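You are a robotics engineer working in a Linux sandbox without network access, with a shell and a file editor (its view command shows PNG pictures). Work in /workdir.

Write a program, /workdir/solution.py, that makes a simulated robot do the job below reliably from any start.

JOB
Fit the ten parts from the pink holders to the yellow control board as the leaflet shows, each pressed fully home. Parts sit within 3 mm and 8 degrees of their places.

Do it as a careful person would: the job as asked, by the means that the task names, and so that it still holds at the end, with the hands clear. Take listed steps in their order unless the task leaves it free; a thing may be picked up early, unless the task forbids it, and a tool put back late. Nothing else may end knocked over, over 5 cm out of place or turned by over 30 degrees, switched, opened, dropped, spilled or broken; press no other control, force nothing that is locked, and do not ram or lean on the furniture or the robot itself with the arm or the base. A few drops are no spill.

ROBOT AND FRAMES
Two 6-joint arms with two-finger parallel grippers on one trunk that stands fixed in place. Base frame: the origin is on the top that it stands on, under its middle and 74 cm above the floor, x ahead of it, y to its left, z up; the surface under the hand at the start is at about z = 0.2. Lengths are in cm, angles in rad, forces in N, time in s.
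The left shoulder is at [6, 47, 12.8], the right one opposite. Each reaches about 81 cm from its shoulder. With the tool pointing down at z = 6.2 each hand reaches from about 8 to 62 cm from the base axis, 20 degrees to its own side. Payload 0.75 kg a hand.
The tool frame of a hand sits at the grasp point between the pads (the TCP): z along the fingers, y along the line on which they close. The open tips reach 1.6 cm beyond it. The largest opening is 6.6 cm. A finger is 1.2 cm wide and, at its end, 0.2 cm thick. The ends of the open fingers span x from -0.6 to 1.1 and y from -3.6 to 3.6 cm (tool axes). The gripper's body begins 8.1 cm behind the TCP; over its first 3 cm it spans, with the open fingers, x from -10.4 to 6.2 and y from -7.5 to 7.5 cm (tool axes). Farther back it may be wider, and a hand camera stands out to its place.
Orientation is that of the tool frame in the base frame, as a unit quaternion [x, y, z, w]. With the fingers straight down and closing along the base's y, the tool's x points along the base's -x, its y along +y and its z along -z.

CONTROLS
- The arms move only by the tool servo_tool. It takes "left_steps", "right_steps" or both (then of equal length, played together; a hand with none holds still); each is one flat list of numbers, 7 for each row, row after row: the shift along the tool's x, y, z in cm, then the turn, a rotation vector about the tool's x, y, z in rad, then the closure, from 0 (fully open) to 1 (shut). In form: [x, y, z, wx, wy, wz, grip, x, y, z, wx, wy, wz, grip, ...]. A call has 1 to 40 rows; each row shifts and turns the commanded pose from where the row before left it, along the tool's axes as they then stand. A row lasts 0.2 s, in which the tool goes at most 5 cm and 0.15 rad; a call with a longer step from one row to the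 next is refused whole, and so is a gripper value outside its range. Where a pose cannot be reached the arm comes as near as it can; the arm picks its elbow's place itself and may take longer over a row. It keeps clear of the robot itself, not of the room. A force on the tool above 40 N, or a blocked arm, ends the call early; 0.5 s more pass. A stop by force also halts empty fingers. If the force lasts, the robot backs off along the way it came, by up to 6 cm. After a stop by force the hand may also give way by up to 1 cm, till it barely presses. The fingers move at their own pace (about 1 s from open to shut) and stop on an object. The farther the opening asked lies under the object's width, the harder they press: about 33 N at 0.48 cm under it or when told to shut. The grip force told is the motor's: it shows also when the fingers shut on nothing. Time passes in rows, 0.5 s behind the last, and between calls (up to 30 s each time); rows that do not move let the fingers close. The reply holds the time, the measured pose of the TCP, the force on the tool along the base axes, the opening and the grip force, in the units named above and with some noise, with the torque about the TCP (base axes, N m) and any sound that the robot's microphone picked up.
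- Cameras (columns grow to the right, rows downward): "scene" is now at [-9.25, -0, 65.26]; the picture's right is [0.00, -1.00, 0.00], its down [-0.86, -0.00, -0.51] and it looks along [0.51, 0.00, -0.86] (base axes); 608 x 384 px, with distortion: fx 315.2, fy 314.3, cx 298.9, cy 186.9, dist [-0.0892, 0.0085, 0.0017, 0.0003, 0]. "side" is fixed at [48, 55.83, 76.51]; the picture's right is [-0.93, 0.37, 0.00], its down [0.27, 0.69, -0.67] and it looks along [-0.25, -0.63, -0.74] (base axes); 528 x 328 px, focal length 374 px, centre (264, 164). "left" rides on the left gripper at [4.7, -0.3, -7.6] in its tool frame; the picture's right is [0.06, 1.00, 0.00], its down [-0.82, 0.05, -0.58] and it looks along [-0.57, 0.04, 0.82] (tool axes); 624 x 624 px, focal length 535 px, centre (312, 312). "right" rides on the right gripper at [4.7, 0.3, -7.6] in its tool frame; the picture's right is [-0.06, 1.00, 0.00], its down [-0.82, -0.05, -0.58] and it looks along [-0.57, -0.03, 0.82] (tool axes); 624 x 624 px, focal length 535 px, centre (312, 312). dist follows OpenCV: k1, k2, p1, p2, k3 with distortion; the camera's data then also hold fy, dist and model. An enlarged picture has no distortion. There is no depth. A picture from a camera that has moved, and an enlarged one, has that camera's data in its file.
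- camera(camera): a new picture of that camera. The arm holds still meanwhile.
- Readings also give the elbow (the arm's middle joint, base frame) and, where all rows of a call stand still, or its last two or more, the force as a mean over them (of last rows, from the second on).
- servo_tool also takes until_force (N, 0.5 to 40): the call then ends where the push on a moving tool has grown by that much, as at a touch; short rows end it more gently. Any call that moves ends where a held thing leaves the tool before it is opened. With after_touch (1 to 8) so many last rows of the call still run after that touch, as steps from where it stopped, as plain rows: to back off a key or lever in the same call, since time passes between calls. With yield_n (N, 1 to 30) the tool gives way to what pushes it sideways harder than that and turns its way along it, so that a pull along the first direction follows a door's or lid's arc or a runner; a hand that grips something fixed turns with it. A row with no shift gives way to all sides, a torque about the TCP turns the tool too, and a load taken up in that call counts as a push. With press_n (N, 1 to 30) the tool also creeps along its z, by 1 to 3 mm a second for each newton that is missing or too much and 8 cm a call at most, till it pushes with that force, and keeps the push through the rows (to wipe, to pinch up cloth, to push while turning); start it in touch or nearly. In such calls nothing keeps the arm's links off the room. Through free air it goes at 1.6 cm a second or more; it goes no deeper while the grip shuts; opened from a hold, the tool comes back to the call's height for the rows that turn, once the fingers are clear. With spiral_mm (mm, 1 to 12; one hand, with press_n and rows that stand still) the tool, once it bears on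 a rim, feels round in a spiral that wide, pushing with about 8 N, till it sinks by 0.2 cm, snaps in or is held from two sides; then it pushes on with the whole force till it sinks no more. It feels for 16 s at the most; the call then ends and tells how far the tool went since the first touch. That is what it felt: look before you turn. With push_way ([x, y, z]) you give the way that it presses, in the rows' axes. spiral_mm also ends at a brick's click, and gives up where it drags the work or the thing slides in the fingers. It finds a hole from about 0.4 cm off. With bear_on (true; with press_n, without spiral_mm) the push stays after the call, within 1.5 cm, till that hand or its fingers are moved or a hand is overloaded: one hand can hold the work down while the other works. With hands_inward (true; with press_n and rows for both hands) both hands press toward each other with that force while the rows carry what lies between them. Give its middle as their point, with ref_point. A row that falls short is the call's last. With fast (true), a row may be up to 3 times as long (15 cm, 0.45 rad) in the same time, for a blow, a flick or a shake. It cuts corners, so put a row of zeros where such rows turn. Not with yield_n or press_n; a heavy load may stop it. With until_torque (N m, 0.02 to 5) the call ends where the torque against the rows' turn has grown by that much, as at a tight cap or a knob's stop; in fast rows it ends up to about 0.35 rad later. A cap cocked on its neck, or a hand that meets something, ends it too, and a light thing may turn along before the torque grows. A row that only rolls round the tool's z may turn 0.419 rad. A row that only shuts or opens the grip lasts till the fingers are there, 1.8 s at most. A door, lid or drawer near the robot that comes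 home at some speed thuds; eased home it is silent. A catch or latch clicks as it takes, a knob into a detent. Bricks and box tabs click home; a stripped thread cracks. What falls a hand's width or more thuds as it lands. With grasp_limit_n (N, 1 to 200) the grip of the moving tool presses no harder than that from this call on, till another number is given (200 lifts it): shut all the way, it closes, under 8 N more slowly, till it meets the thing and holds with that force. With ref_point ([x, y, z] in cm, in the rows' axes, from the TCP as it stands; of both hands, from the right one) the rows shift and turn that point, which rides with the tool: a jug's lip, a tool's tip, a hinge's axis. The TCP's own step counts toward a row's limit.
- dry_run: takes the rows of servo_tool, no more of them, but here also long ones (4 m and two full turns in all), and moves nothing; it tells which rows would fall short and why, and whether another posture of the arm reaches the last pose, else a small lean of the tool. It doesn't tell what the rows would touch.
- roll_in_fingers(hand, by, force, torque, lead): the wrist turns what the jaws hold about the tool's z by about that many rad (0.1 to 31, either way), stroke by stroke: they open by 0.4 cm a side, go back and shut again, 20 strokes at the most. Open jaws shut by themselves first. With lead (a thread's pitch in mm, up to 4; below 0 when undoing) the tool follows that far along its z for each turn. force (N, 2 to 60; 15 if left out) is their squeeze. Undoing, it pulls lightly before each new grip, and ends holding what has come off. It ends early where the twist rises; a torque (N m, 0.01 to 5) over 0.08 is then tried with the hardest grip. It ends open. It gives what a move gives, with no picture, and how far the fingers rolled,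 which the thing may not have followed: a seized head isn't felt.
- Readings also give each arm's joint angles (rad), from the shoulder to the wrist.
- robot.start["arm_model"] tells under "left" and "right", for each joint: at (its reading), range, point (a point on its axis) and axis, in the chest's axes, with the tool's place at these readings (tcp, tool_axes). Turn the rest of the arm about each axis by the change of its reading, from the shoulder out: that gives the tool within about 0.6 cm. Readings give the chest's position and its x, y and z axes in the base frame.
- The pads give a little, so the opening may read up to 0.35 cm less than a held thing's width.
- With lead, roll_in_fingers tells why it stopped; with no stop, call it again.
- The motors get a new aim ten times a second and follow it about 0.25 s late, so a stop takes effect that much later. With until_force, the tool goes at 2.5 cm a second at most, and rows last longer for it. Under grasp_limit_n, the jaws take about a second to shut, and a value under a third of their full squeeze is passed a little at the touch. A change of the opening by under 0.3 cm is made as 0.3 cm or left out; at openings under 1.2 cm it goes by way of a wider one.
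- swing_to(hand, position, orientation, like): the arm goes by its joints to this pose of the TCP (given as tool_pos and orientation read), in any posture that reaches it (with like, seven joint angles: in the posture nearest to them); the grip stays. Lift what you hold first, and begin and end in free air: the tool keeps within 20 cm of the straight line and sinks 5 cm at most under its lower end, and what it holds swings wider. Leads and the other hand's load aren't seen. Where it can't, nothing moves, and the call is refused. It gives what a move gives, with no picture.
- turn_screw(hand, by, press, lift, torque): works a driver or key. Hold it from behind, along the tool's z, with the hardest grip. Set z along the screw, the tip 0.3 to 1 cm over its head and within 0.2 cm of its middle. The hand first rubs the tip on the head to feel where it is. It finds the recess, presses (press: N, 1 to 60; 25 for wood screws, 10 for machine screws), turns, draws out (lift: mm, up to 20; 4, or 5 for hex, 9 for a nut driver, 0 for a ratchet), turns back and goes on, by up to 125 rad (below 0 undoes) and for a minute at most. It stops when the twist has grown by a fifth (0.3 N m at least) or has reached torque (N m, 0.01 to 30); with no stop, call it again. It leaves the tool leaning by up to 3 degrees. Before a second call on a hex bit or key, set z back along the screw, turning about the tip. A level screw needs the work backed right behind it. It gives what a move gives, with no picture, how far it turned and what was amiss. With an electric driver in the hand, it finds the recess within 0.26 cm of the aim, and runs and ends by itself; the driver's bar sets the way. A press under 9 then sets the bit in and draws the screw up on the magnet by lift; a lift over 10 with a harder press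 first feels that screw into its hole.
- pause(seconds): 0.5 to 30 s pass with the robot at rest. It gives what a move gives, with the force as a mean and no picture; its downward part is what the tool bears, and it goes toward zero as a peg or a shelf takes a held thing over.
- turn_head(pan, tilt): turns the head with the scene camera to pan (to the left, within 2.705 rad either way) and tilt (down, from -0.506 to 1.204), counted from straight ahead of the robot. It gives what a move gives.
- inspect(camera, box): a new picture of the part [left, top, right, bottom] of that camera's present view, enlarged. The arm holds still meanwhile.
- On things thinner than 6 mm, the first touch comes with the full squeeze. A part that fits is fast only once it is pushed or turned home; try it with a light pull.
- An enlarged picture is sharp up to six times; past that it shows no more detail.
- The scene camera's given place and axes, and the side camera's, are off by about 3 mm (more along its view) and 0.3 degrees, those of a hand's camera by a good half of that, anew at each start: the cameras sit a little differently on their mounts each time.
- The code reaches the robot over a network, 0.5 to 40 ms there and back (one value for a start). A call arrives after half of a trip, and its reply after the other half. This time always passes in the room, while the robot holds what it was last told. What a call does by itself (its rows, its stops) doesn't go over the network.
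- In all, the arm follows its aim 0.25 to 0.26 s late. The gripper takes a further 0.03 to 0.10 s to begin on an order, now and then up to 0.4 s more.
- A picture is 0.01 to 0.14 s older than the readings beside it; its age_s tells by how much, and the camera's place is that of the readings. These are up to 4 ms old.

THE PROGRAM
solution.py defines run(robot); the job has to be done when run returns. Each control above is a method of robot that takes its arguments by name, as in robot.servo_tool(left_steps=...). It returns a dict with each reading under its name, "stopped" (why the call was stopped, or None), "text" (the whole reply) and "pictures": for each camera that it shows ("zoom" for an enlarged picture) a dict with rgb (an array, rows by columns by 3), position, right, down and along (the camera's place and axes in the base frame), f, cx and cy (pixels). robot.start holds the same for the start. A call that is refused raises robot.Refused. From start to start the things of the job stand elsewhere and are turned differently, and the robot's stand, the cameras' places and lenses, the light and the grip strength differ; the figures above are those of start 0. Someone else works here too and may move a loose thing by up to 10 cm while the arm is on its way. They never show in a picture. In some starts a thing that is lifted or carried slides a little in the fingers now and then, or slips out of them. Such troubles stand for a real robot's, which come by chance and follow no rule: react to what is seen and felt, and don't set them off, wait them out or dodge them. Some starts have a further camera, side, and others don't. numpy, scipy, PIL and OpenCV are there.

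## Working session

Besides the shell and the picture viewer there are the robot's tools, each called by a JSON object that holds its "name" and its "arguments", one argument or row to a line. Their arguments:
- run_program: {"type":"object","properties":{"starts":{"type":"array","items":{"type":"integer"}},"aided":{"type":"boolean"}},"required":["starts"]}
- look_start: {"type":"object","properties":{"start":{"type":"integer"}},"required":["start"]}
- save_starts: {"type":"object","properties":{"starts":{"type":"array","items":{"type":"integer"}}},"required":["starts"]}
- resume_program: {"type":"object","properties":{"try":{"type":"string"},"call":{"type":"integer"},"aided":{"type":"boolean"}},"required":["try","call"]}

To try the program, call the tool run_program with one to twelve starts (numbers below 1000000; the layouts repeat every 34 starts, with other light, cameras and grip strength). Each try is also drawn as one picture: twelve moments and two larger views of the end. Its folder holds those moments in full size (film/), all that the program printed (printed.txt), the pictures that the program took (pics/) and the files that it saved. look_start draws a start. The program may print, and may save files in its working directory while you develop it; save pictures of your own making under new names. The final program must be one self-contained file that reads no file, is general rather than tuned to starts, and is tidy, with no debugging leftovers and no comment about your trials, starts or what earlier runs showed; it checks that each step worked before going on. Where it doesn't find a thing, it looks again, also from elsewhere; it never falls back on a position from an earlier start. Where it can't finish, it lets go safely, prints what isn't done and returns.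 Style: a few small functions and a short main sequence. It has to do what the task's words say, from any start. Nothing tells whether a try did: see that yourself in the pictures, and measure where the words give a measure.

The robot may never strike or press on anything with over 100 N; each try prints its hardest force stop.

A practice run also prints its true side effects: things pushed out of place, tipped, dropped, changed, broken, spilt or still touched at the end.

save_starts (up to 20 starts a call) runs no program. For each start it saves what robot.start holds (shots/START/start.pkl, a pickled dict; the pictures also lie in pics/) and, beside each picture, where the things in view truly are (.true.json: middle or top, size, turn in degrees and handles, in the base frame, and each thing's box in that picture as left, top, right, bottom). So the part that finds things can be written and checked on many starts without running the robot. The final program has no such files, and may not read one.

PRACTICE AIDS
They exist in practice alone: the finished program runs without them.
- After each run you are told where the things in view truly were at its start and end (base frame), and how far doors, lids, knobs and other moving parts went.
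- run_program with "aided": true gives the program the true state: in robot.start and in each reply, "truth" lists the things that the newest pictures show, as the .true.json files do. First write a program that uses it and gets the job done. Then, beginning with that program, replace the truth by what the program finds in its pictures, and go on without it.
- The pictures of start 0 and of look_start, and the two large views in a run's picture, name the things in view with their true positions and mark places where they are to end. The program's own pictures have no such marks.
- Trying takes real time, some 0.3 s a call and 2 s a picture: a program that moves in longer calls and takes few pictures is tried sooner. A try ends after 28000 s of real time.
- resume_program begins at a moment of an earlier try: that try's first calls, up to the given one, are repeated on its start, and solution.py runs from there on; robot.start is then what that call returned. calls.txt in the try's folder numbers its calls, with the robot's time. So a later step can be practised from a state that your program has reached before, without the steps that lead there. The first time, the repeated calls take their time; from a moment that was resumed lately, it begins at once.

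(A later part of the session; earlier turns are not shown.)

View /workdir/tmp/m0.png

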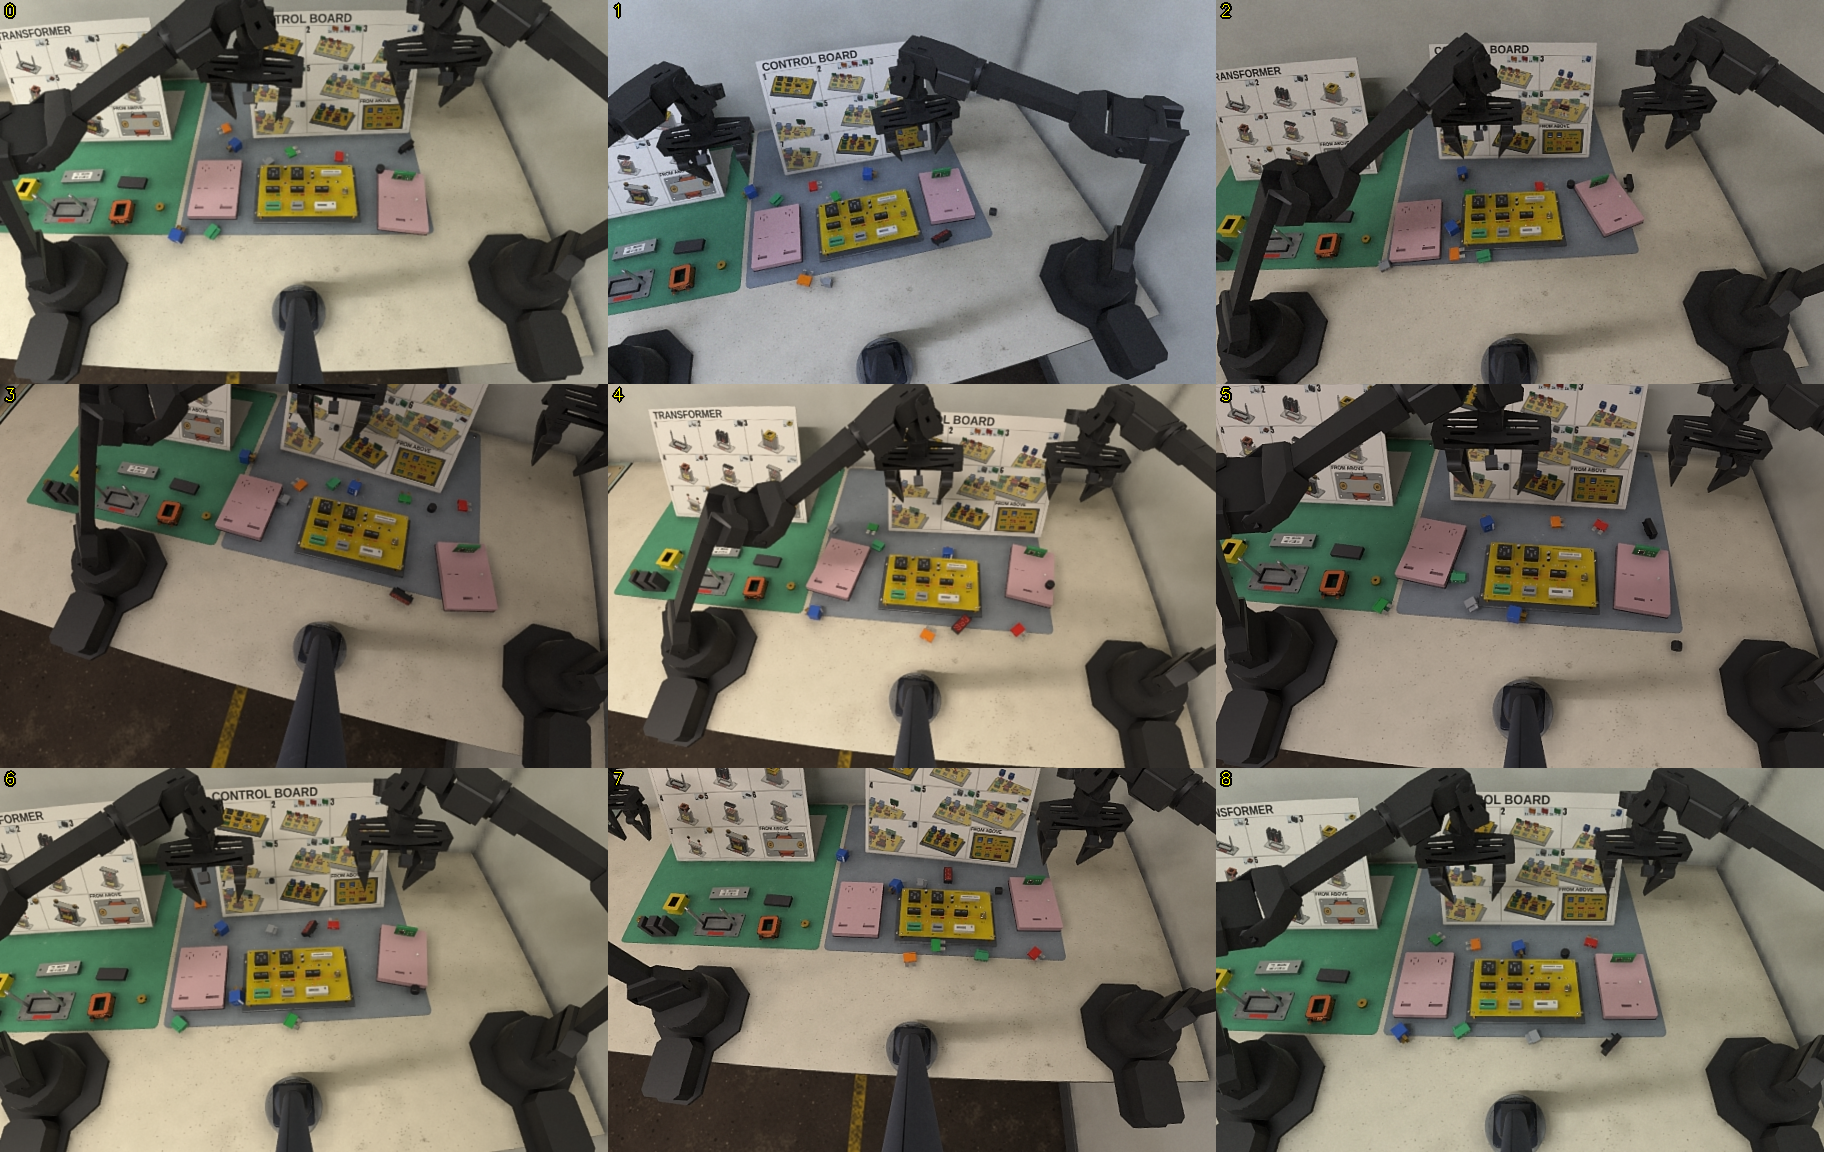

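View /workdir/tmp/m9.png

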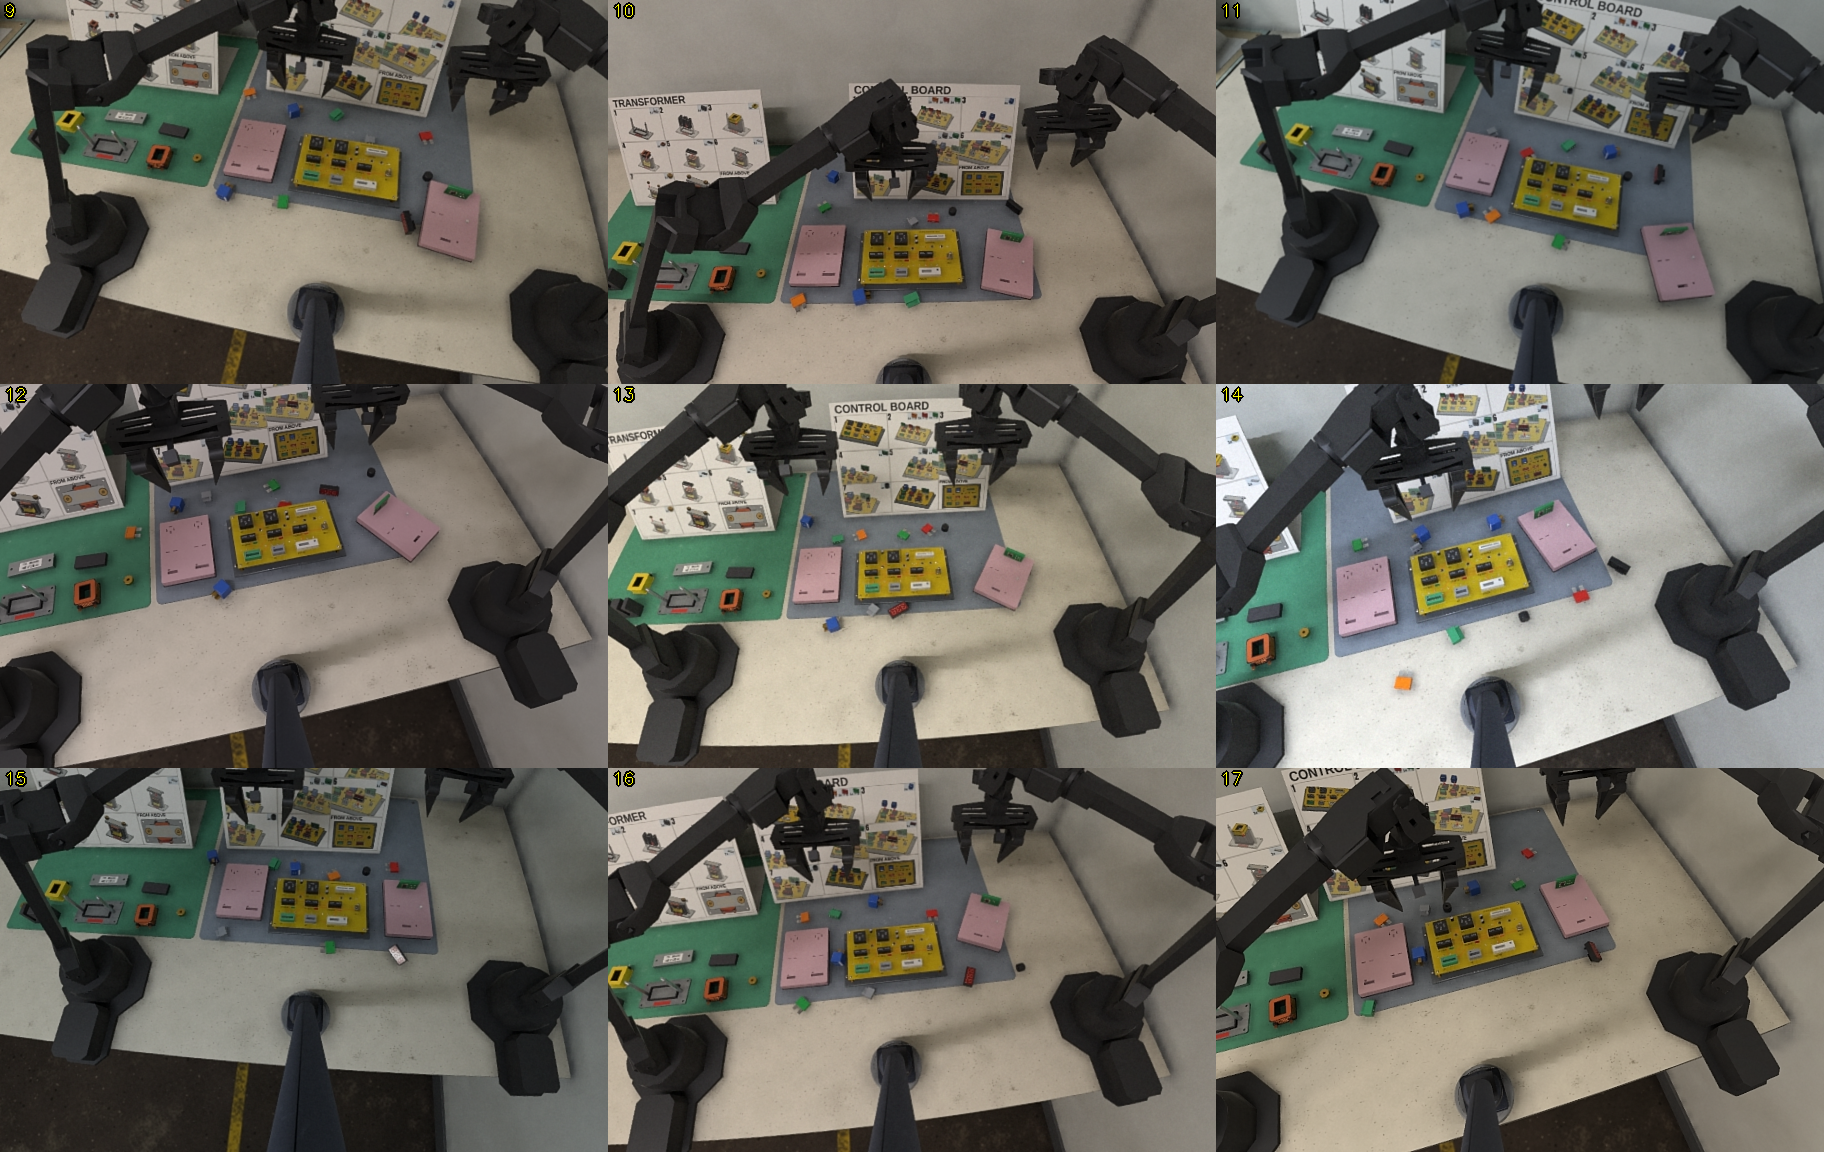

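```bash
cd /workdir; python3 - <<'E'
import json,glob,collections
D=collections.defaultdict(list)
for s in range(34):
    th={}
    for f in glob.glob(f'/workdir/shots/{s}/pics/*.true.json'):
        for t in json.load(open(f))['things']:
            th[(t['name'],tuple(t['centre']))]=t
    for k,t in sorted(th.items()):
        D[t['name']].append((s,t))
for n,l in D.items():
    if any(w in n for w in ('brass','copper','ferrite')): continue
    print(n,len(l),l[0][1]['size'])
    print('   ',' | '.join(f"{s}:{t['centre'][0]:.0f},{t['centre'][1]:.0f},{t['centre'][2]} y{t['yaw']:.0f} t{t['tilt']}" for s,t in l))
E
```

```text
black knob 34 [2.0, 2.0, 1.6]
    0:33,-20,2.8 y33 t0 | 1:28,-33,1.0 y-24 t90 | 2:42,-18,1.0 y179 t0 | 3:39,-19,1.0 y-88 t0 | 4:29,-30,2.8 y-123 t0 | 5:14,-29,1.0 y-99 t87 | 6:23,-28,1.1 y74 t90 | 7:41,-21,1.1 y-178 t90 | 8:37,-11,1.0 y-61 t0 | 9:34,-20,1.0 y-88 t0 | 10:41,-13,1.0 y116 t0 | 11:35,-15,1.0 y-64 t0 | 12:46,-32,1.0 y140 t0 | 13:42,-15,1.0 y163 t0 | 14:15,-10,1.0 y-87 t90 | 15:39,-14,1.0 y5 t0 | 16:20,-32,1.0 y10 t90 | 17:43,-2,1.0 y-15 t180 | 18:44,-25,1.0 y155 t0 | 19:25,-17,1.0 y158 t0 | 20:38,-30,1.0 y150 t0 | 21:20,-16,1.1 y98 t90 | 22:43,-12,1.0 y-26 t0 | 23:28,-21,1.0 y31 t0 | 24:42,-19,1.0 y-48 t0 | 25:25,-36,1.0 y-80 t0 | 26:18,-23,1.0 y138 t0 | 27:42,-19,1.0 y-170 t0 | 28:47,-22,1.0 y80 t0 | 29:43,-18,1.0 y-150 t0 | 30:21,-24,2.8 y-135 t0 | 31:26,-30,1.0 y-5 t0 | 32:42,-25,1.0 y-172 t0 | 33:28,-24,2.8 y-103 t0
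blue plug-in relay 68 [2.6, 2.6, 3.6]
    0:17,26,1.5 y164 t95 | 0:41,16,1.5 y138 t90 | 1:47,-5,1.5 y-107 t90 | 1:48,27,1.5 y-145 t90 | 2:31,12,1.5 y123 t93 | 2:47,10,1.5 y-168 t90 | 3:40,0,1.5 y-13 t90 | 3:42,28,1.5 y-90 t90 | 4:17,25,1.5 y178 t90 | 4:36,-6,1.6 y0 t75 | 5:18,2,1.5 y-171 t90 | 5:40,11,1.5 y31 t90 | 6:23,11,1.8 y90 t90 | 6:42,16,1.5 y134 t90 | 7:40,6,1.9 y58 t90 | 7:51,21,1.5 y78 t90 | 8:17,22,1.5 y168 t90 | 8:37,-1,1.5 y-160 t90 | 9:21,23,1.4 y180 t94 | 9:47,13,1.5 y-59 t90 | 10:18,9,1.5 y-166 t90 | 10:54,20,1.5 y62 t90 | 11:18,19,1.5 y98 t90 | 11:41,-11,1.5 y-63 t90 | 12:22,8,1.5 y-179 t90 | 12:46,16,1.5 y160 t90 | 13:14,15,1.3 y27 t90 | 13:47,24,1.5 y-20 t90 | 14:39,-11,1.5 y-77 t90 | 14:40,6,1.5 y113 t90 | 15:39,5,1.5 y9 t90 | 15:40,27,1.5 y-97 t90 | 16:27,11,1.9 y90 t94 | 16:44,1,1.5 y-110 t90 | 17:31,7,1.5 y179 t90 | 17:47,-8,1.5 y98 t90 | 18:36,2,1.5 y179 t90 | 18:48,18,1.5 y-86 t90 | 19:17,-13,1.5 y164 t90 | 19:38,18,1.5 y-45 t90 | 20:16,11,1.4 y180 t89 | 20:42,-6,1.5 y-111 t90 | 21:16,18,1.4 y180 t87 | 21:33,11,1.6 y77 t93 | 22:17,20,1.5 y174 t90 | 22:31,-15,1.8 y-91 t90 | 23:17,9,1.5 y171 t90 | 23:36,-3,1.6 y-11 t70 | 24:40,14,1.5 y-177 t90 | 24:43,-12,1.5 y-150 t90 | 25:42,9,1.5 y87 t90 | 25:43,3,1.5 y139 t90 | 26:40,2,1.5 y89 t90 | 26:41,10,1.5 y-175 t90 | 27:16,24,1.4 y180 t90 | 27:41,15,1.5 y-115 t90 | 28:21,8,1.4 y-180 t87 | 28:37,22,1.5 y-101 t90 | 29:18,15,1.5 y156 t90 | 29:42,24,1.5 y62 t90 | 30:20,27,1.5 y-8 t90 | 30:42,14,1.5 y113 t90 | 31:20,14,1.4 y-180 t87 | 31:22,25,1.5 y-170 t90 | 32:39,11,1.5 y-179 t90 | 32:40,-5,1.5 y-132 t90 | 33:28,12,1.6 y99 t72 | 33:39,6,1.5 y-98 t90
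control board leaflet 32 [42.0, 19.3, 26.5]
    0:55,-9,13.4 y-87 t0 | 1:62,-3,13.4 y-90 t0 | 2:62,-4,13.4 y-92 t0 | 3:56,-0,13.4 y-95 t0 | 4:54,-10,13.4 y-88 t0 | 5:57,-0,13.4 y-89 t0 | 6:57,-5,13.4 y-88 t0 | 8:55,-3,13.4 y-90 t0 | 9:62,1,13.4 y-92 t0 | 10:55,-8,13.4 y-92 t0 | 11:57,-6,13.4 y-93 t0 | 12:63,-2,13.4 y-89 t0 | 13:58,-7,13.4 y-89 t0 | 14:57,-8,13.4 y-86 t0 | 15:55,4,13.4 y-88 t0 | 16:57,9,13.4 y-89 t0 | 17:63,5,13.4 y-92 t0 | 19:56,-3,13.4 y-89 t0 | 20:57,4,13.4 y-93 t0 | 21:53,-14,13.4 y-87 t0 | 22:56,1,13.4 y-89 t0 | 23:54,-10,13.4 y-88 t0 | 24:57,-4,13.4 y-91 t0 | 25:58,1,13.4 y-91 t0 | 26:57,-5,13.4 y-92 t0 | 27:58,-2,13.4 y-92 t0 | 28:62,-10,13.4 y-92 t0 | 29:57,0,13.4 y-93 t0 | 30:56,-7,13.4 y-88 t0 | 31:62,1,13.4 y-87 t0 | 32:55,10,13.4 y-91 t0 | 33:54,-10,13.4 y-91 t0
green blade fuse 34 [2.9, 0.9, 3.4]
    0:40,1,0.6 y-152 t88 | 1:42,5,0.6 y17 t88 | 2:40,8,0.8 y90 t95 | 3:41,-12,0.6 y-90 t88 | 4:43,15,0.6 y79 t88 | 5:18,29,0.6 y156 t88 | 6:17,-1,0.6 y150 t88 | 7:24,-5,1.0 y-179 t88 | 8:41,19,0.6 y-133 t88 | 9:22,11,0.5 y5 t87 | 10:43,21,0.6 y-55 t88 | 11:16,-2,0.5 y169 t87 | 12:47,-7,0.6 y19 t88 | 13:41,-3,0.6 y-128 t88 | 14:42,20,0.6 y-173 t88 | 15:17,-4,0.5 y7 t87 | 16:16,20,0.5 y44 t85 | 17:46,-20,0.6 y-75 t88 | 18:44,-19,0.6 y-15 t88 | 19:41,10,0.6 y-5 t88 | 20:18,28,0.6 y-17 t88 | 21:50,17,0.6 y164 t88 | 22:42,17,0.6 y-138 t88 | 23:43,21,0.6 y-42 t88 | 24:40,2,0.6 y146 t88 | 25:37,4,0.6 y-99 t88 | 26:42,16,0.6 y127 t88 | 27:42,4,0.6 y121 t88 | 28:24,-2,0.9 y24 t82 | 29:36,11,0.9 y-127 t88 | 30:51,24,0.6 y-87 t88 | 31:42,-1,0.6 y8 t88 | 32:41,5,0.6 y-72 t88 | 33:21,10,1.2 y180 t110
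green controller card 34 [5.0, 0.6, 4.1]
    0:30,-25,3.2 y-97 t0 | 1:41,-23,3.2 y-93 t0 | 2:41,-24,3.2 y-72 t0 | 3:28,-26,3.2 y-78 t0 | 4:37,-28,3.2 y-101 t0 | 5:34,-24,3.2 y-97 t0 | 6:37,-28,3.2 y-104 t0 | 7:43,-30,3.2 y-87 t0 | 8:34,-24,3.2 y-90 t0 | 9:29,-26,3.2 y-98 t0 | 10:31,-26,3.2 y-105 t0 | 11:22,-25,3.2 y-72 t0 | 12:34,-30,3.2 y-57 t0 | 13:30,-31,3.2 y-122 t0 | 14:37,-22,3.2 y-77 t0 | 15:34,-24,3.2 y-90 t0 | 16:39,-29,3.2 y-116 t0 | 17:41,-30,3.2 y-87 t0 | 18:39,-34,3.2 y-90 t0 | 19:27,-23,3.2 y-65 t0 | 20:31,-25,3.2 y-96 t0 | 21:25,-29,3.2 y-127 t0 | 22:38,-29,3.2 y-108 t0 | 23:30,-30,3.2 y-96 t0 | 24:23,-24,3.2 y-86 t0 | 25:43,-29,3.2 y-96 t0 | 26:33,-23,3.2 y-93 t0 | 27:31,-25,3.2 y-87 t0 | 28:36,-30,3.2 y-84 t0 | 29:28,-22,3.2 y-85 t0 | 30:28,-23,3.2 y-78 t0 | 31:44,-26,3.2 y-97 t0 | 32:35,-23,3.2 y-82 t0 | 33:36,-27,3.2 y-103 t0
green terminal plug 34 [3.0, 1.4, 2.5]
    0:17,19,0.9 y148 t90 | 1:44,20,0.9 y136 t90 | 2:23,5,0.9 y102 t90 | 3:40,6,0.9 y-28 t90 | 4:38,13,0.9 y64 t90 | 5:26,15,0.9 y-89 t90 | 6:17,23,0.9 y50 t90 | 7:22,-15,0.9 y-97 t97 | 8:18,11,0.9 y-55 t90 | 9:48,2,0.9 y145 t90 | 10:17,-2,0.9 y112 t90 | 11:41,0,0.9 y-36 t90 | 12:42,2,0.9 y-8 t90 | 13:40,15,0.9 y-75 t90 | 14:15,3,0.7 y-167 t90 | 15:40,10,0.9 y162 t90 | 16:41,12,0.9 y-114 t90 | 17:23,19,0.9 y-17 t90 | 18:24,14,0.9 y103 t90 | 19:32,27,0.9 y-173 t90 | 20:33,11,1.3 y177 t111 | 21:18,-8,0.9 y-81 t90 | 22:18,6,1.0 y144 t67 | 23:36,3,1.2 y-175 t89 | 24:26,11,1.3 y105 t92 | 25:23,6,1.3 y-153 t102 | 26:38,25,0.9 y-177 t90 | 27:15,0,0.7 y35 t84 | 28:44,5,0.9 y173 t90 | 29:41,5,0.9 y48 t90 | 30:19,-9,1.1 y-84 t99 | 31:44,16,0.9 y2 t90 | 32:32,14,0.9 y153 t90 | 33:49,22,0.9 y-148 t90
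grey terminal plug 34 [2.3, 1.4, 2.5]
    0:36,8,0.9 y-50 t90 | 1:19,9,1.1 y88 t90 | 2:22,27,0.9 y-66 t95 | 3:32,16,0.9 y-11 t90 | 4:42,26,0.9 y152 t90 | 5:20,11,1.2 y120 t90 | 6:41,4,0.9 y160 t90 | 7:42,-1,0.9 y176 t90 | 8:17,-3,0.8 y24 t88 | 9:42,-6,0.9 y-90 t90 | 10:38,-3,0.9 y-57 t90 | 11:40,19,0.9 y132 t90 | 12:47,9,0.9 y91 t90 | 13:18,6,0.9 y50 t90 | 14:37,8,1.4 y114 t180 | 15:19,21,0.9 y25 t90 | 16:17,5,0.9 y-30 t90 | 17:44,4,0.9 y76 t90 | 18:48,10,0.9 y-127 t90 | 19:20,12,0.9 y78 t90 | 20:39,-0,0.9 y-26 t90 | 21:27,11,1.2 y100 t90 | 22:40,9,0.9 y-18 t90 | 23:28,7,0.9 y82 t90 | 24:25,27,0.9 y-73 t90 | 25:39,16,0.9 y-34 t90 | 26:18,6,1.3 y122 t90 | 27:40,22,0.9 y37 t90 | 28:49,17,0.9 y-62 t90 | 29:42,15,0.9 y39 t90 | 30:29,27,0.9 y174 t90 | 31:46,12,0.9 y-136 t90 | 32:17,6,0.9 y170 t90 | 33:42,18,0.9 y140 t90
orange blade fuse 34 [2.9, 0.9, 3.4]
    0:48,20,0.6 y26 t88 | 1:22,14,0.5 y-115 t92 | 2:24,11,0.8 y-175 t95 | 3:38,14,0.6 y-30 t88 | 4:15,-2,0.4 y-115 t88 | 5:42,-6,0.6 y-172 t88 | 6:52,22,0.6 y-80 t88 | 7:20,1,0.4 y97 t84 | 8:39,10,0.6 y10 t88 | 9:51,26,0.6 y119 t88 | 10:17,22,0.6 y118 t88 | 11:18,14,0.6 y-40 t88 | 12:41,26,0.6 y171 t88 | 13:41,10,0.6 y21 t88 | 14:9,14,0.4 y-110 t88 | 15:38,-5,0.6 y-64 t88 | 16:41,21,0.6 y7 t88 | 17:44,14,0.6 y124 t88 | 18:22,3,0.6 y96 t88 | 19:39,1,0.6 y134 t88 | 20:19,4,0.9 y68 t70 | 21:45,11,0.6 y82 t88 | 22:40,0,0.6 y-16 t88 | 23:14,16,0.4 y90 t88 | 24:41,25,0.6 y-121 t88 | 25:40,-9,0.6 y-157 t88 | 26:17,16,0.5 y83 t86 | 27:41,-8,0.6 y37 t88 | 28:37,7,0.7 y-152 t94 | 29:33,28,0.6 y-126 t88 | 30:41,23,0.6 y44 t88 | 31:52,27,0.6 y-78 t88 | 32:38,22,0.6 y-100 t88 | 33:54,22,0.6 y-110 t88
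pink parts holder 65 [11.2, 15.6, 2.4]
    0:25,-24,1.4 y-97 t0 | 0:28,20,1.1 y-90 t0 | 1:34,20,1.1 y-90 t0 | 1:36,-23,1.4 y-93 t0 | 2:30,20,1.1 y-87 t0 | 2:36,-26,1.4 y-72 t0 | 3:23,-27,1.4 y-78 t0 | 3:28,23,1.1 y-93 t0 | 4:30,21,1.1 y-101 t0 | 4:32,-27,1.4 y-101 t0 | 5:28,-23,1.4 y-97 t0 | 5:32,22,1.1 y-99 t0 | 6:28,20,1.1 y-90 t0 | 6:32,-27,1.4 y-104 t0 | 7:37,-30,1.4 y-87 t0 | 8:28,20,1.1 y-90 t0 | 8:28,-24,1.4 y-90 t0 | 9:24,-25,1.4 y-98 t0 | 9:34,20,1.1 y-90 t0 | 10:26,-25,1.4 y-105 t0 | 10:28,20,1.1 y-90 t0 | 11:17,-26,1.4 y-72 t0 | 11:31,20,1.1 y-91 t0 | 12:30,-33,1.4 y-57 t0 | 12:34,14,1.1 y-90 t0 | 13:25,-28,1.4 y-122 t0 | 13:28,20,1.1 y-90 t0 | 14:28,20,1.1 y-90 t0 | 14:32,-23,1.4 y-77 t0 | 15:28,-24,1.4 y-90 t0 | 15:31,18,1.1 y-91 t0 | 16:28,20,1.1 y-90 t0 | 16:34,-27,1.4 y-116 t0 | 17:34,14,1.1 y-90 t0 | 17:36,-30,1.4 y-87 t0 | 19:22,-26,1.4 y-65 t0 | 19:24,18,1.1 y-96 t0 | 20:26,-24,1.4 y-96 t0 | 20:28,20,1.1 y-90 t0 | 21:20,-26,1.4 y-127 t0 | 21:28,20,1.1 y-90 t0 | 22:28,20,1.1 y-90 t0 | 22:33,-28,1.4 y-108 t0 | 23:25,-30,1.4 y-96 t0 | 23:28,14,1.1 y-90 t0 | 24:18,-24,1.4 y-86 t0 | 24:28,20,1.1 y-90 t0 | 25:28,14,1.1 y-90 t0 | 25:38,-28,1.4 y-96 t0 | 26:28,-23,1.4 y-93 t0 | 26:28,20,1.1 y-90 t0 | 27:25,-25,1.4 y-87 t0 | 27:26,21,1.1 y-95 t0 | 28:31,-30,1.4 y-84 t0 | 28:34,14,1.1 y-90 t0 | 29:23,-22,1.4 y-85 t0 | 29:28,20,1.1 y-90 t0 | 30:22,-24,1.4 y-78 t0 | 30:28,20,1.1 y-90 t0 | 31:34,20,1.1 y-91 t0 | 31:38,-25,1.4 y-97 t0 | 32:24,21,1.1 y-81 t0 | 32:30,-24,1.4 y-82 t0 | 33:28,20,1.1 y-90 t0 | 33:31,-26,1.4 y-103 t0
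red blade fuse 34 [2.9, 0.9, 3.4]
    0:38,-11,0.6 y173 t88 | 1:47,10,0.6 y-178 t88 | 2:42,-10,0.6 y-178 t88 | 3:42,-27,0.6 y-174 t88 | 4:17,-23,0.6 y131 t88 | 5:42,-15,0.6 y58 t88 | 6:43,-12,0.6 y-97 t88 | 7:23,-28,0.6 y136 t88 | 8:41,-18,0.6 y-109 t88 | 9:45,-20,0.6 y109 t88 | 10:40,-8,0.6 y-95 t88 | 11:36,9,0.8 y132 t95 | 12:41,-9,0.8 y-113 t73 | 13:42,-10,0.6 y131 t88 | 14:17,-23,0.5 y-88 t93 | 15:41,-21,0.6 y2 t88 | 16:38,-14,0.6 y90 t88 | 17:56,-26,0.6 y-159 t88 | 18:23,-30,0.6 y-138 t88 | 19:37,-26,0.6 y-54 t88 | 20:23,-16,0.9 y106 t88 | 21:18,3,0.6 y-24 t88 | 22:46,-24,0.6 y156 t88 | 23:17,-14,0.5 y-13 t89 | 24:38,-10,0.6 y-75 t88 | 25:42,-21,0.6 y-104 t88 | 26:18,-13,0.7 y-89 t94 | 27:33,-16,0.8 y129 t79 | 28:34,-20,0.8 y-5 t95 | 29:36,-11,0.9 y-13 t86 | 30:41,-12,0.6 y-138 t88 | 31:22,-5,0.5 y167 t87 | 32:38,-13,0.6 y-1 t88 | 33:16,-10,0.5 y49 t84
red display module 34 [4.6, 2.2, 2.1]
    0:40,-28,1.3 y128 t90 | 1:24,-18,1.1 y109 t40 | 2:42,-33,1.1 y172 t90 | 3:16,-14,1.1 y-107 t90 | 4:17,-9,1.2 y140 t0 | 5:42,-26,1.3 y15 t90 | 6:40,-6,1.1 y147 t40 | 7:45,-8,1.2 y180 t0 | 8:15,-18,1.2 y-45 t90 | 9:22,-16,1.2 y16 t91 | 10:41,-30,1.3 y38 t90 | 11:37,-23,1.3 y177 t90 | 12:43,-20,1.3 y-113 t90 | 13:17,-0,1.2 y118 t0 | 14:20,-33,1.1 y38 t90 | 15:16,-21,1.0 y-147 t42 | 16:18,-19,1.2 y157 t0 | 17:22,-29,1.1 y2 t40 | 18:46,-39,1.3 y177 t90 | 19:39,-4,1.1 y-89 t40 | 20:36,-7,1.2 y-75 t11 | 21:39,1,1.3 y121 t90 | 22:25,-19,1.3 y52 t90 | 23:40,-20,1.3 y48 t90 | 24:40,-4,1.1 y5 t40 | 25:43,-38,1.2 y-66 t90 | 26:39,-8,1.3 y-37 t90 | 27:38,-27,1.2 y-68 t0 | 28:45,-27,1.2 y86 t0 | 29:21,-30,1.2 y-3 t0 | 30:39,0,1.3 y-52 t90 | 31:46,-9,1.3 y-161 t90 | 32:18,-19,1.2 y-63 t0 | 33:19,-22,1.2 y-134 t180
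steel clamp yoke 2 [10.6, 3.5, 1.0]
    7:38,50,0.7 y-88 t0 | 18:37,45,0.7 y-88 t0
transformer foot plate 2 [12.4, 6.8, 8.0]
    7:28,50,4.2 y-90 t0 | 18:28,45,4.2 y-90 t0
transformer leaflet 2 [42.0, 19.3, 26.5]
    7:59,50,13.4 y-90 t0 | 18:59,45,13.4 y-90 t0
yellow primary coil 2 [4.6, 6.2, 2.2]
    7:34,64,1.2 y-95 t0 | 18:34,59,1.2 y-95 t0
```

```bash
cd /workdir; cat > solution.py <<'E'
import numpy as np, os, sys, time
from scipy.spatial.transform import Rotation as Rot
def pose(r,h):
    return np.array(r[h+'_tool_pos']), Rot.from_quat(r[h+'_orientation']).as_matrix()
def rows(p,R,p1,R1,grip=0,step=3.,turn=.12):
    w=Rot.from_matrix(R.T@R1).as_rotvec()
    n=int(max(1,np.ceil(np.linalg.norm(p1-p)/step),np.ceil(np.linalg.norm(w)/turn)))
    out=[]
    for i in range(n):
        Ri=R@Rot.from_rotvec(w*i/n).as_matrix()
        out+=list(Ri.T@(p1-p)/n)+list(w/n)+[grip]
    return [float(x) for x in out]
def run(robot):
    print(os.getcwd(), os.listdir('.'), os.path.exists('/workdir/shots'), os.cpu_count())
    print([a for a in dir(robot) if not a.startswith('_')])
    r=robot.start
    print(r.get('truth'))
    D=np.diag([-1.,1,-1])
    def go(h,p1,R1):
        nonlocal r
        p,R=pose(r,h)
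        t=time.time()
        r=robot.servo_tool(**{h+'_steps':rows(p,R,np.array(p1,float),R1)})
        print(time.time()-t, list(r['pictures']), p1, r['text'])
    go('left',[22,28,22],D)
    go('right',[22,-30,22],D)
    for k in range(2):
        r=robot.servo_tool(left_steps=[0,0,0,0,0,0,0]); print(r['left_tool_pos'],r['left_orientation'])
    t=time.time()
    r=robot.camera(camera='scene'); print(time.time()-t, r.keys())
    z=robot.inspect(camera='scene',box=[245,5,435,140]); print({k:(v.shape if k=='rgb' else v) for k,v in z['pictures']['zoom'].items()})
    z=robot.inspect(camera='scene',box=[250,150,370,230])
    z=robot.inspect(camera='scene',box=[150,110,450,260])
    go('right',[26,-3,14],D)
    r=robot.camera(camera='right')
    go('right',[26,-3,8],D)
    r=robot.camera(camera='right')
    z=robot.inspect(camera='scene',box=[230,60,400,230])
    z=robot.inspect(camera='side',box=[180,60,330,210])
    go('right',[30,-8,24],D@Rot.from_rotvec([0,-.25,0]).as_matrix())
    r=robot.camera(camera='right')
E
```

```text
(no output)
```

{"name": "run_program", "arguments": {
  "starts": [0],
  "aided": true
}}

```text
start 0: the program crashed; ended at 5 s after 8 calls; force stops 0; side effects: none; picture: runs/004_start0/film.png
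truly, at the start (base frame, cm): blue plug-in relay middle [16.7, 26.5, 1.5], turned 164.0 degrees; blue plug-in relay middle [41.0, 16.5, 1.5], turned 138.0 degrees; green controller card middle [30.3, -24.9, 3.2], turned -97.0 degrees; green blade fuse middle [39.9, 1.3, 0.6], turned -152.0 degrees; red blade fuse middle [38.0, -11.1, 0.6], turned 173.0 degrees; orange blade fuse middle [47.6, 20.1, 0.6], turned 26.0 degrees; green terminal plug middle [17.3, 19.0, 0.9], turned 148.0 degrees; grey terminal plug middle [36.4, 7.5, 0.9], turned -50.0 degrees; red display module middle [40.5, -28.4, 1.3], turned 128.0 degrees; black knob middle [32.9, -19.9, 2.8], turned 33.0 degrees; pink parts holder middle [24.9, -24.2, 1.4], turned -97.0 degrees; pink parts holder middle [28.5, 19.5, 1.1], turned -90.0 degrees; control board leaflet middle [54.9, -8.7, 13.4], turned -87.0 degrees; brass thumb nut middle [23.4, 32.2, 0.9], turned 90.0 degrees; ferrite bar middle [30.5, 41.0, 0.7], turned -94.0 degrees; copper secondary coil middle [21.6, 41.0, 1.2], turned -86.0 degrees
truly, at the end (base frame, cm): blue plug-in relay middle [16.7, 26.5, 1.5], turned 164.0 degrees; blue plug-in relay middle [41.0, 16.5, 1.5], turned 138.0 degrees; green controller card middle [30.3, -24.9, 3.2], turned -97.0 degrees; green blade fuse middle [39.9, 1.3, 0.6], turned -152.0 degrees; red blade fuse middle [38.0, -11.1, 0.6], turned 173.0 degrees; orange blade fuse middle [47.6, 20.1, 0.6], turned 26.0 degrees; green terminal plug middle [17.3, 19.0, 0.9], turned 148.0 degrees; grey terminal plug middle [36.4, 7.5, 0.9], turned -50.0 degrees; red display module middle [40.5, -28.4, 1.3], turned 128.0 degrees; black knob middle [32.9, -19.9, 2.8], turned 33.0 degrees; brass thumb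 nut middle [23.4, 32.2, 0.9], turned 90.0 degrees; pink parts holder middle [24.9, -24.2, 1.4], turned -97.0 degrees; pink parts holder middle [28.5, 19.5, 1.1], turned -90.0 degrees; copper secondary coil middle [21.6, 41.0, 1.2], turned -86.0 degrees; ferrite bar middle [30.5, 41.0, 0.7], turned -94.0 degrees; transformer foot plate middle [23.0, 55.0, 4.2], turned -90.0 degrees
asp_force: 0.1
left_joint angles: [0.871, -0.365, 0.0, 1.965, 0.002, 1.539, 0.871]
left_elbow: [2.71, 50.91, 42.98]
right_tool_pos: [28.93, -20.24, 28.81]
right_orientation: [-0.003, 1.0, -0.007, -0.008]
right_contact_force: [0.3, 0.1, -0.4]
right_ft_torque: [-0.07, -0.03, -0.02]
right_finger_gap: 6.61
right_grasp_force: 0.0
right_joint angles: [0.86, 0.01, 0.0, 1.356, 0.003, 1.794, 0.853]
right_elbow: [10.1, -42.19, 42.7]
left joints allow a turn about the tool's z of: [3.84, -2.094]
chest position: [-0.01, 0.0, 12.79]
chest axes: [[1.0, 0.0, 0.0], [0.0, 1.0, 0.0], [0.0, 0.0, 1.0]]
head pan, tilt: [0.0, 1.033]
0.7831048965454102 [] [22, -30, 22] time_s: 3.7
left_tool_pos: [21.96, 28.0, 22.02]
left_orientation: [0.0, 1.0, -0.001, 0.0]
left_contact_force: [1.6, -4.7, 2.5]
left_ft_torque: [0.09, 0.04, 0.08]
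left_finger_gap: 6.61
left_grasp_force: 0.1
left_joint angles: [0.869, -0.367, 0.0, 1.969, 0.002, 1.538, 0.869]
left_elbow: [2.71, 51.0, 42.91]
right_tool_pos: [22.14, -29.85, 22.17]
right_orientation: [0.001, 1.0, 0.0, 0.003]
right_contact_force: [1.9, 4.3, 2.4]
right_ft_torque: [-0.01, 0.05, -0.1]
right_finger_gap: 6.61
right_grasp_force: 0.1
right_joint angles: [0.817, -0.41, 0.0, 2.0, -0.002, 1.55, 0.819]
right_elbow: [1.49, -51.81, 42.68]
right joints allow a turn about the tool's z of: [2.094, -3.84]
chest position: [-0.01, 0.0, 12.79]
chest axes: [[1.0, 0.0, 0.0], [0.0, 1.0, 0.0], [0.0, 0.0, 1.0]]
head pan, tilt: [0.0, 1.033]
[21.96, 28.0, 22.02] [0.0, 1.0, -0.001, 0.0]
[21.96, 28.01, 22.01] [0.0, 1.0, -0.001, 0.0]
0.5273029804229736 dict_keys(['stopped', 'text', 'taken', 'truth', 'pictures'])
{'position': array([-9.25, -0.  , 65.26]), 'right': array([ 1.e-04, -1.e+00,  0.e+00]), 'down': array([-8.589e-01, -1.000e-04, -5.122e-01]), 'along': array([ 0.5122,  0.    , -0.8589]), 'f': 833.2, 'cx': 188.5, 'cy': 508.8, 'age_s': 0.114, 'rgb': (384, 608, 3)}
Traceback (most recent call last):
  File "solution.py", line 34, in run
    go('right',[26,-3,14],D)
    ~~^^^^^^^^^^^^^^^^^^^^^^
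  File "solution.py", line 21, in go
    p,R=pose(r,h)
        ~~~~^^^^^
  File "solution.py", line 4, in pose
    return np.array(r[h+'_tool_pos']), Rot.from_quat(r[h+'_orientation']).as_matrix()
                    ~^^^^^^^^^^^^^^^
KeyError: 'right_tool_pos'
```

```bash
cd /workdir; ls -R runs/004_start0 | head -40; head -c 1500 runs/004_start0/printed.txt; cat runs/004_start0/calls.txt | cut -c1-200; sed -i 's/r=robot.camera/z=robot.camera/' solution.py
```

```text
runs/004_start0:
calls.txt
film
film.png
pics
printed.txt
solution.py

runs/004_start0/film:
00_0s.png
01_0s.png
02_5s.png
03_5s.png
04_5s.png
05_5s.png
06_5s.png
07_5s.png
08_5s.png
09_5s.png
10_5s.png
11_5s.png

runs/004_start0/pics:
000_left.json
000_left.png
000_right.json
000_right.png
000_scene.json
000_scene.png
000_side.json
000_side.png
006_scene.json
006_scene.png
007_zoom.json
007_zoom.png
008_zoom.json
008_zoom.png
009_zoom.json
009_zoom.png
/workdir/runs/004_start0 ['.link', 'solution.py', 'printed.txt', 'pics'] True 2
['Refused', 'start']
[{'name': 'blue plug-in relay', 'centre': [16.7, 26.5, 1.5], 'size': [2.6, 2.6, 3.6], 'yaw': 164.0, 'tilt': 95, 'foot_top_z': [0.0, 2.9]}, {'name': 'blue plug-in relay', 'centre': [41.0, 16.5, 1.5], 'size': [2.6, 2.6, 3.6], 'yaw': 138.0, 'tilt': 90, 'foot_top_z': [0.2, 2.8]}, {'name': 'green controller card', 'centre': [30.3, -24.9, 3.2], 'size': [5.0, 0.6, 4.1], 'yaw': -97.0, 'tilt': 0, 'foot_top_z': [1.2, 5.3]}, {'name': 'green blade fuse', 'centre': [39.9, 1.3, 0.6], 'size': [2.9, 0.9, 3.4], 'yaw': -152.0, 'tilt': 88, 'foot_top_z': [0.0, 1.1]}, {'name': 'red blade fuse', 'centre': [38.0, -11.1, 0.6], 'size': [2.9, 0.9, 3.4], 'yaw': 173.0, 'tilt': 88, 'foot_top_z': [0.0, 1.1]}, {'name': 'orange blade fuse', 'centre': [47.6, 20.1, 0.6], 'size': [2.9, 0.9,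 3.4], 'yaw': 26.0, 'tilt': 88, 'foot_top_z': [0.0, 1.1]}, {'name': 'green terminal plug', 'centre': [17.3, 19.0, 0.9], 'size': [3.0, 1.4, 2.5], 'yaw': 148.0, 'tilt': 90, 'foot_top_z': [0.2, 1.6]}, {'name': 'grey terminal plug', 'centre': [36.4, 7.5, 0.9], 'size': [2.3, 1.4, 2.5], 'yaw': -50.0, 'tilt': 90, 'foot_top_z': [0.2, 1.6]}, {'name': 'red display module', 'centre': [40.5, -28.4, 1.3], 'size': [4.6, 2.2, 2.1], 'yaw': 128.0, 'tilt': 90, 'foot_top_z': [0.2, 2.4]}, {'name': 'black knob', 'centre': [32.9, -19.9, 2.8], 'size': [2.0, 2.0, 1.6], 'yaw': 33.0, 'tilt': 0, 'foot_top_z': [2.0, 3.6]}, {'name': 'pink parts holder', 1 2.2 s servo_tool
2 3.7 s servo_tool
3 4.4 s servo_tool
4 5.1 s servo_tool
5 5.1 s camera
6 5.1 s inspect
7 5.2 s inspect
8 5.2 s inspect
```

{"name": "run_program", "arguments": {
  "starts": [0],
  "aided": true
}}

```text
start 0: the program ran to its end; ended at 11 s after 16 calls; force stops 0; side effects: none; picture: runs/005_start0/film.png
truly, at the start (base frame, cm): blue plug-in relay middle [16.7, 26.5, 1.5], turned 164.0 degrees; blue plug-in relay middle [41.0, 16.5, 1.5], turned 138.0 degrees; green controller card middle [30.3, -24.9, 3.2], turned -97.0 degrees; green blade fuse middle [39.9, 1.3, 0.6], turned -152.0 degrees; red blade fuse middle [38.0, -11.1, 0.6], turned 173.0 degrees; orange blade fuse middle [47.6, 20.1, 0.6], turned 26.0 degrees; green terminal plug middle [17.3, 19.0, 0.9], turned 148.0 degrees; grey terminal plug middle [36.4, 7.5, 0.9], turned -50.0 degrees; red display module middle [40.5, -28.4, 1.3], turned 128.0 degrees; black knob middle [32.9, -19.9, 2.8], turned 33.0 degrees; pink parts holder middle [24.9, -24.2, 1.4], turned -97.0 degrees; pink parts holder middle [28.5, 19.5, 1.1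], turned -90.0 degrees; control board leaflet middle [54.9, -8.7, 13.4], turned -87.0 degrees; brass thumb nut middle [23.4, 32.2, 0.9], turned 90.0 degrees; ferrite bar middle [30.5, 41.0, 0.7], turned -94.0 degrees; copper secondary coil middle [21.6, 41.0, 1.2], turned -86.0 degrees
truly, at the end (base frame, cm): blue plug-in relay middle [16.7, 26.5, 1.5], turned 164.0 degrees; blue plug-in relay middle [41.0, 16.5, 1.5], turned 138.0 degrees; green controller card middle [30.3, -24.9, 3.2], turned -97.0 degrees; green blade fuse middle [39.9, 1.3, 0.6], turned -152.0 degrees; red blade fuse middle [38.0, -11.1, 0.6], turned 173.0 degrees; orange blade fuse middle [47.6, 20.1, 0.6], turned 26.0 degrees; green terminal plug middle [17.3, 19.0, 0.9], turned 148.0 degrees; grey terminal plug middle [36.4, 7.5, 0.9], turned -50.0 degrees; red display module middle [40.5, -28.4, 1.3], turned 128.0 degrees; black knob middle [32.9, -19.9, 2.8], turned 33.0 degrees; brass thumb nut middle [23.4, 32.2, 0.9], turned 90.0 degrees; pink parts holder middle [28.5, 19.5, 1.1], turned -90.0 degrees; copper secondary coil middle [21.6, 41.0, 1.2], turned -86.0 degrees; ferrite bar middle [30.5, 41.0, 0.7], turned -94.0 degrees; pink parts holder middle [24.9, -24.2, 1.4], turned -97.0 degrees; control board leaflet middle [54.9, -8.7, 13.4], turned -87.0 degrees
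3, 14] time_s: 7.8
left_tool_pos: [21.95, 28.03, 22.0]
left_orientation: [0.0, 1.0, -0.001, 0.0]
left_contact_force: [1.5, -4.4, 1.4]
left_ft_torque: [0.1, 0.0, 0.08]
left_finger_gap: 6.61
left_grasp_force: 0.0
left_joint angles: [0.869, -0.367, 0.0, 1.97, 0.002, 1.538, 0.869]
left_elbow: [2.61, 51.01, 42.89]
right_tool_pos: [25.93, -3.48, 13.84]
right_orientation: [-0.002, 1.0, -0.004, 0.002]
right_contact_force: [-3.6, -9.9, -2.3]
right_ft_torque: [0.03, 0.01, 0.06]
right_finger_gap: 6.61
right_grasp_force: 0.1
right_joint angles: [1.145, 0.442, 0.0, 1.248, -0.007, 1.459, 1.141]
right_elbow: [13.5, -30.4, 37.4]
right joints allow a turn about the tool's z of: [1.92, -4.189]
chest position: [-0.01, 0.0, 12.79]
chest axes: [[1.0, 0.0, 0.0], [0.0, 1.0, 0.0], [0.0, 0.0, 1.0]]
head pan, tilt: [0.0, 1.033]
0.5153408050537109 [] [26, -3, 8] time_s: 8.7
left_tool_pos: [21.94, 28.03, 21.99]
left_orientation: [0.0, 1.0, -0.001, 0.0]
left_contact_force: [1.9, -2.1, 1.6]
left_ft_torque: [0.05, 0.03, 0.07]
left_finger_gap: 6.61
left_grasp_force: 0.1
left_joint angles: [0.869, -0.367, 0.0, 1.97, 0.002, 1.538, 0.869]
left_elbow: [2.61, 51.01, 42.89]
right_tool_pos: [26.19, -2.6, 8.59]
right_orientation: [0.0, 1.0, 0.004, 0.003]
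right_contact_force: [0.3, 1.5, 2.1]
right_ft_torque: [-0.07, -0.04, 0.07]
right_finger_gap: 6.61
right_grasp_force: 0.1
right_joint angles: [1.145, 0.499, 0.0, 1.332, -0.002, 1.302, 1.143]
right_elbow: [14.1, -29.2, 36.31]
right joints allow a turn about the tool's z of: [1.92, -4.189]
chest position: [-0.01, 0.0, 12.79]
chest axes: [[1.0, 0.0, 0.0], [0.0, 1.0, 0.0], [0.0, 0.0, 1.0]]
head pan, tilt: [0.0, 1.033]
0.8741433620452881 [] [30, -8, 24] time_s: 10.5
left_tool_pos: [21.94, 28.05, 21.98]
left_orientation: [0.0, 1.0, -0.001, 0.0]
left_contact_force: [2.5, -2.9, 1.3]
left_ft_torque: [0.08, 0.03, 0.09]
left_finger_gap: 6.61
left_grasp_force: 0.1
left_joint angles: [0.869, -0.368, 0.0, 1.97, 0.002, 1.538, 0.869]
left_elbow: [2.61, 51.01, 42.89]
right_tool_pos: [29.61, -7.89, 22.22]
right_orientation: [0.0, 0.994, -0.013, 0.112]
right_contact_force: [-0.2, 0.4, -3.5]
right_ft_torque: [0.08, 0.09, -0.06]
right_finger_gap: 6.61
right_grasp_force: 0.1
right_joint angles: [1.121, 0.283, 0.0, 1.232, -0.213, 1.553, 1.115]
right_elbow: [12.09, -34.31, 39.98]
right joints allow a turn about the tool's z of: [1.92, -4.014]
chest position: [-0.01, 0.0, 12.79]
chest axes: [[1.0, 0.0, 0.0], [0.0, 1.0, 0.0], [0.0, 0.0, 1.0]]
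head pan, tilt: [0.0, 1.033]
```

```bash
cd /workdir; ls runs/005_start0/pics/*.png
```

```text
runs/005_start0/pics/000_left.png
runs/005_start0/pics/000_right.png
runs/005_start0/pics/000_scene.png
runs/005_start0/pics/000_side.png
runs/005_start0/pics/006_scene.png
runs/005_start0/pics/007_zoom.png
runs/005_start0/pics/008_zoom.png
runs/005_start0/pics/009_zoom.png
runs/005_start0/pics/011_right.png
runs/005_start0/pics/013_right.png
runs/005_start0/pics/014_zoom.png
runs/005_start0/pics/015_zoom.png
runs/005_start0/pics/018_right.png
```

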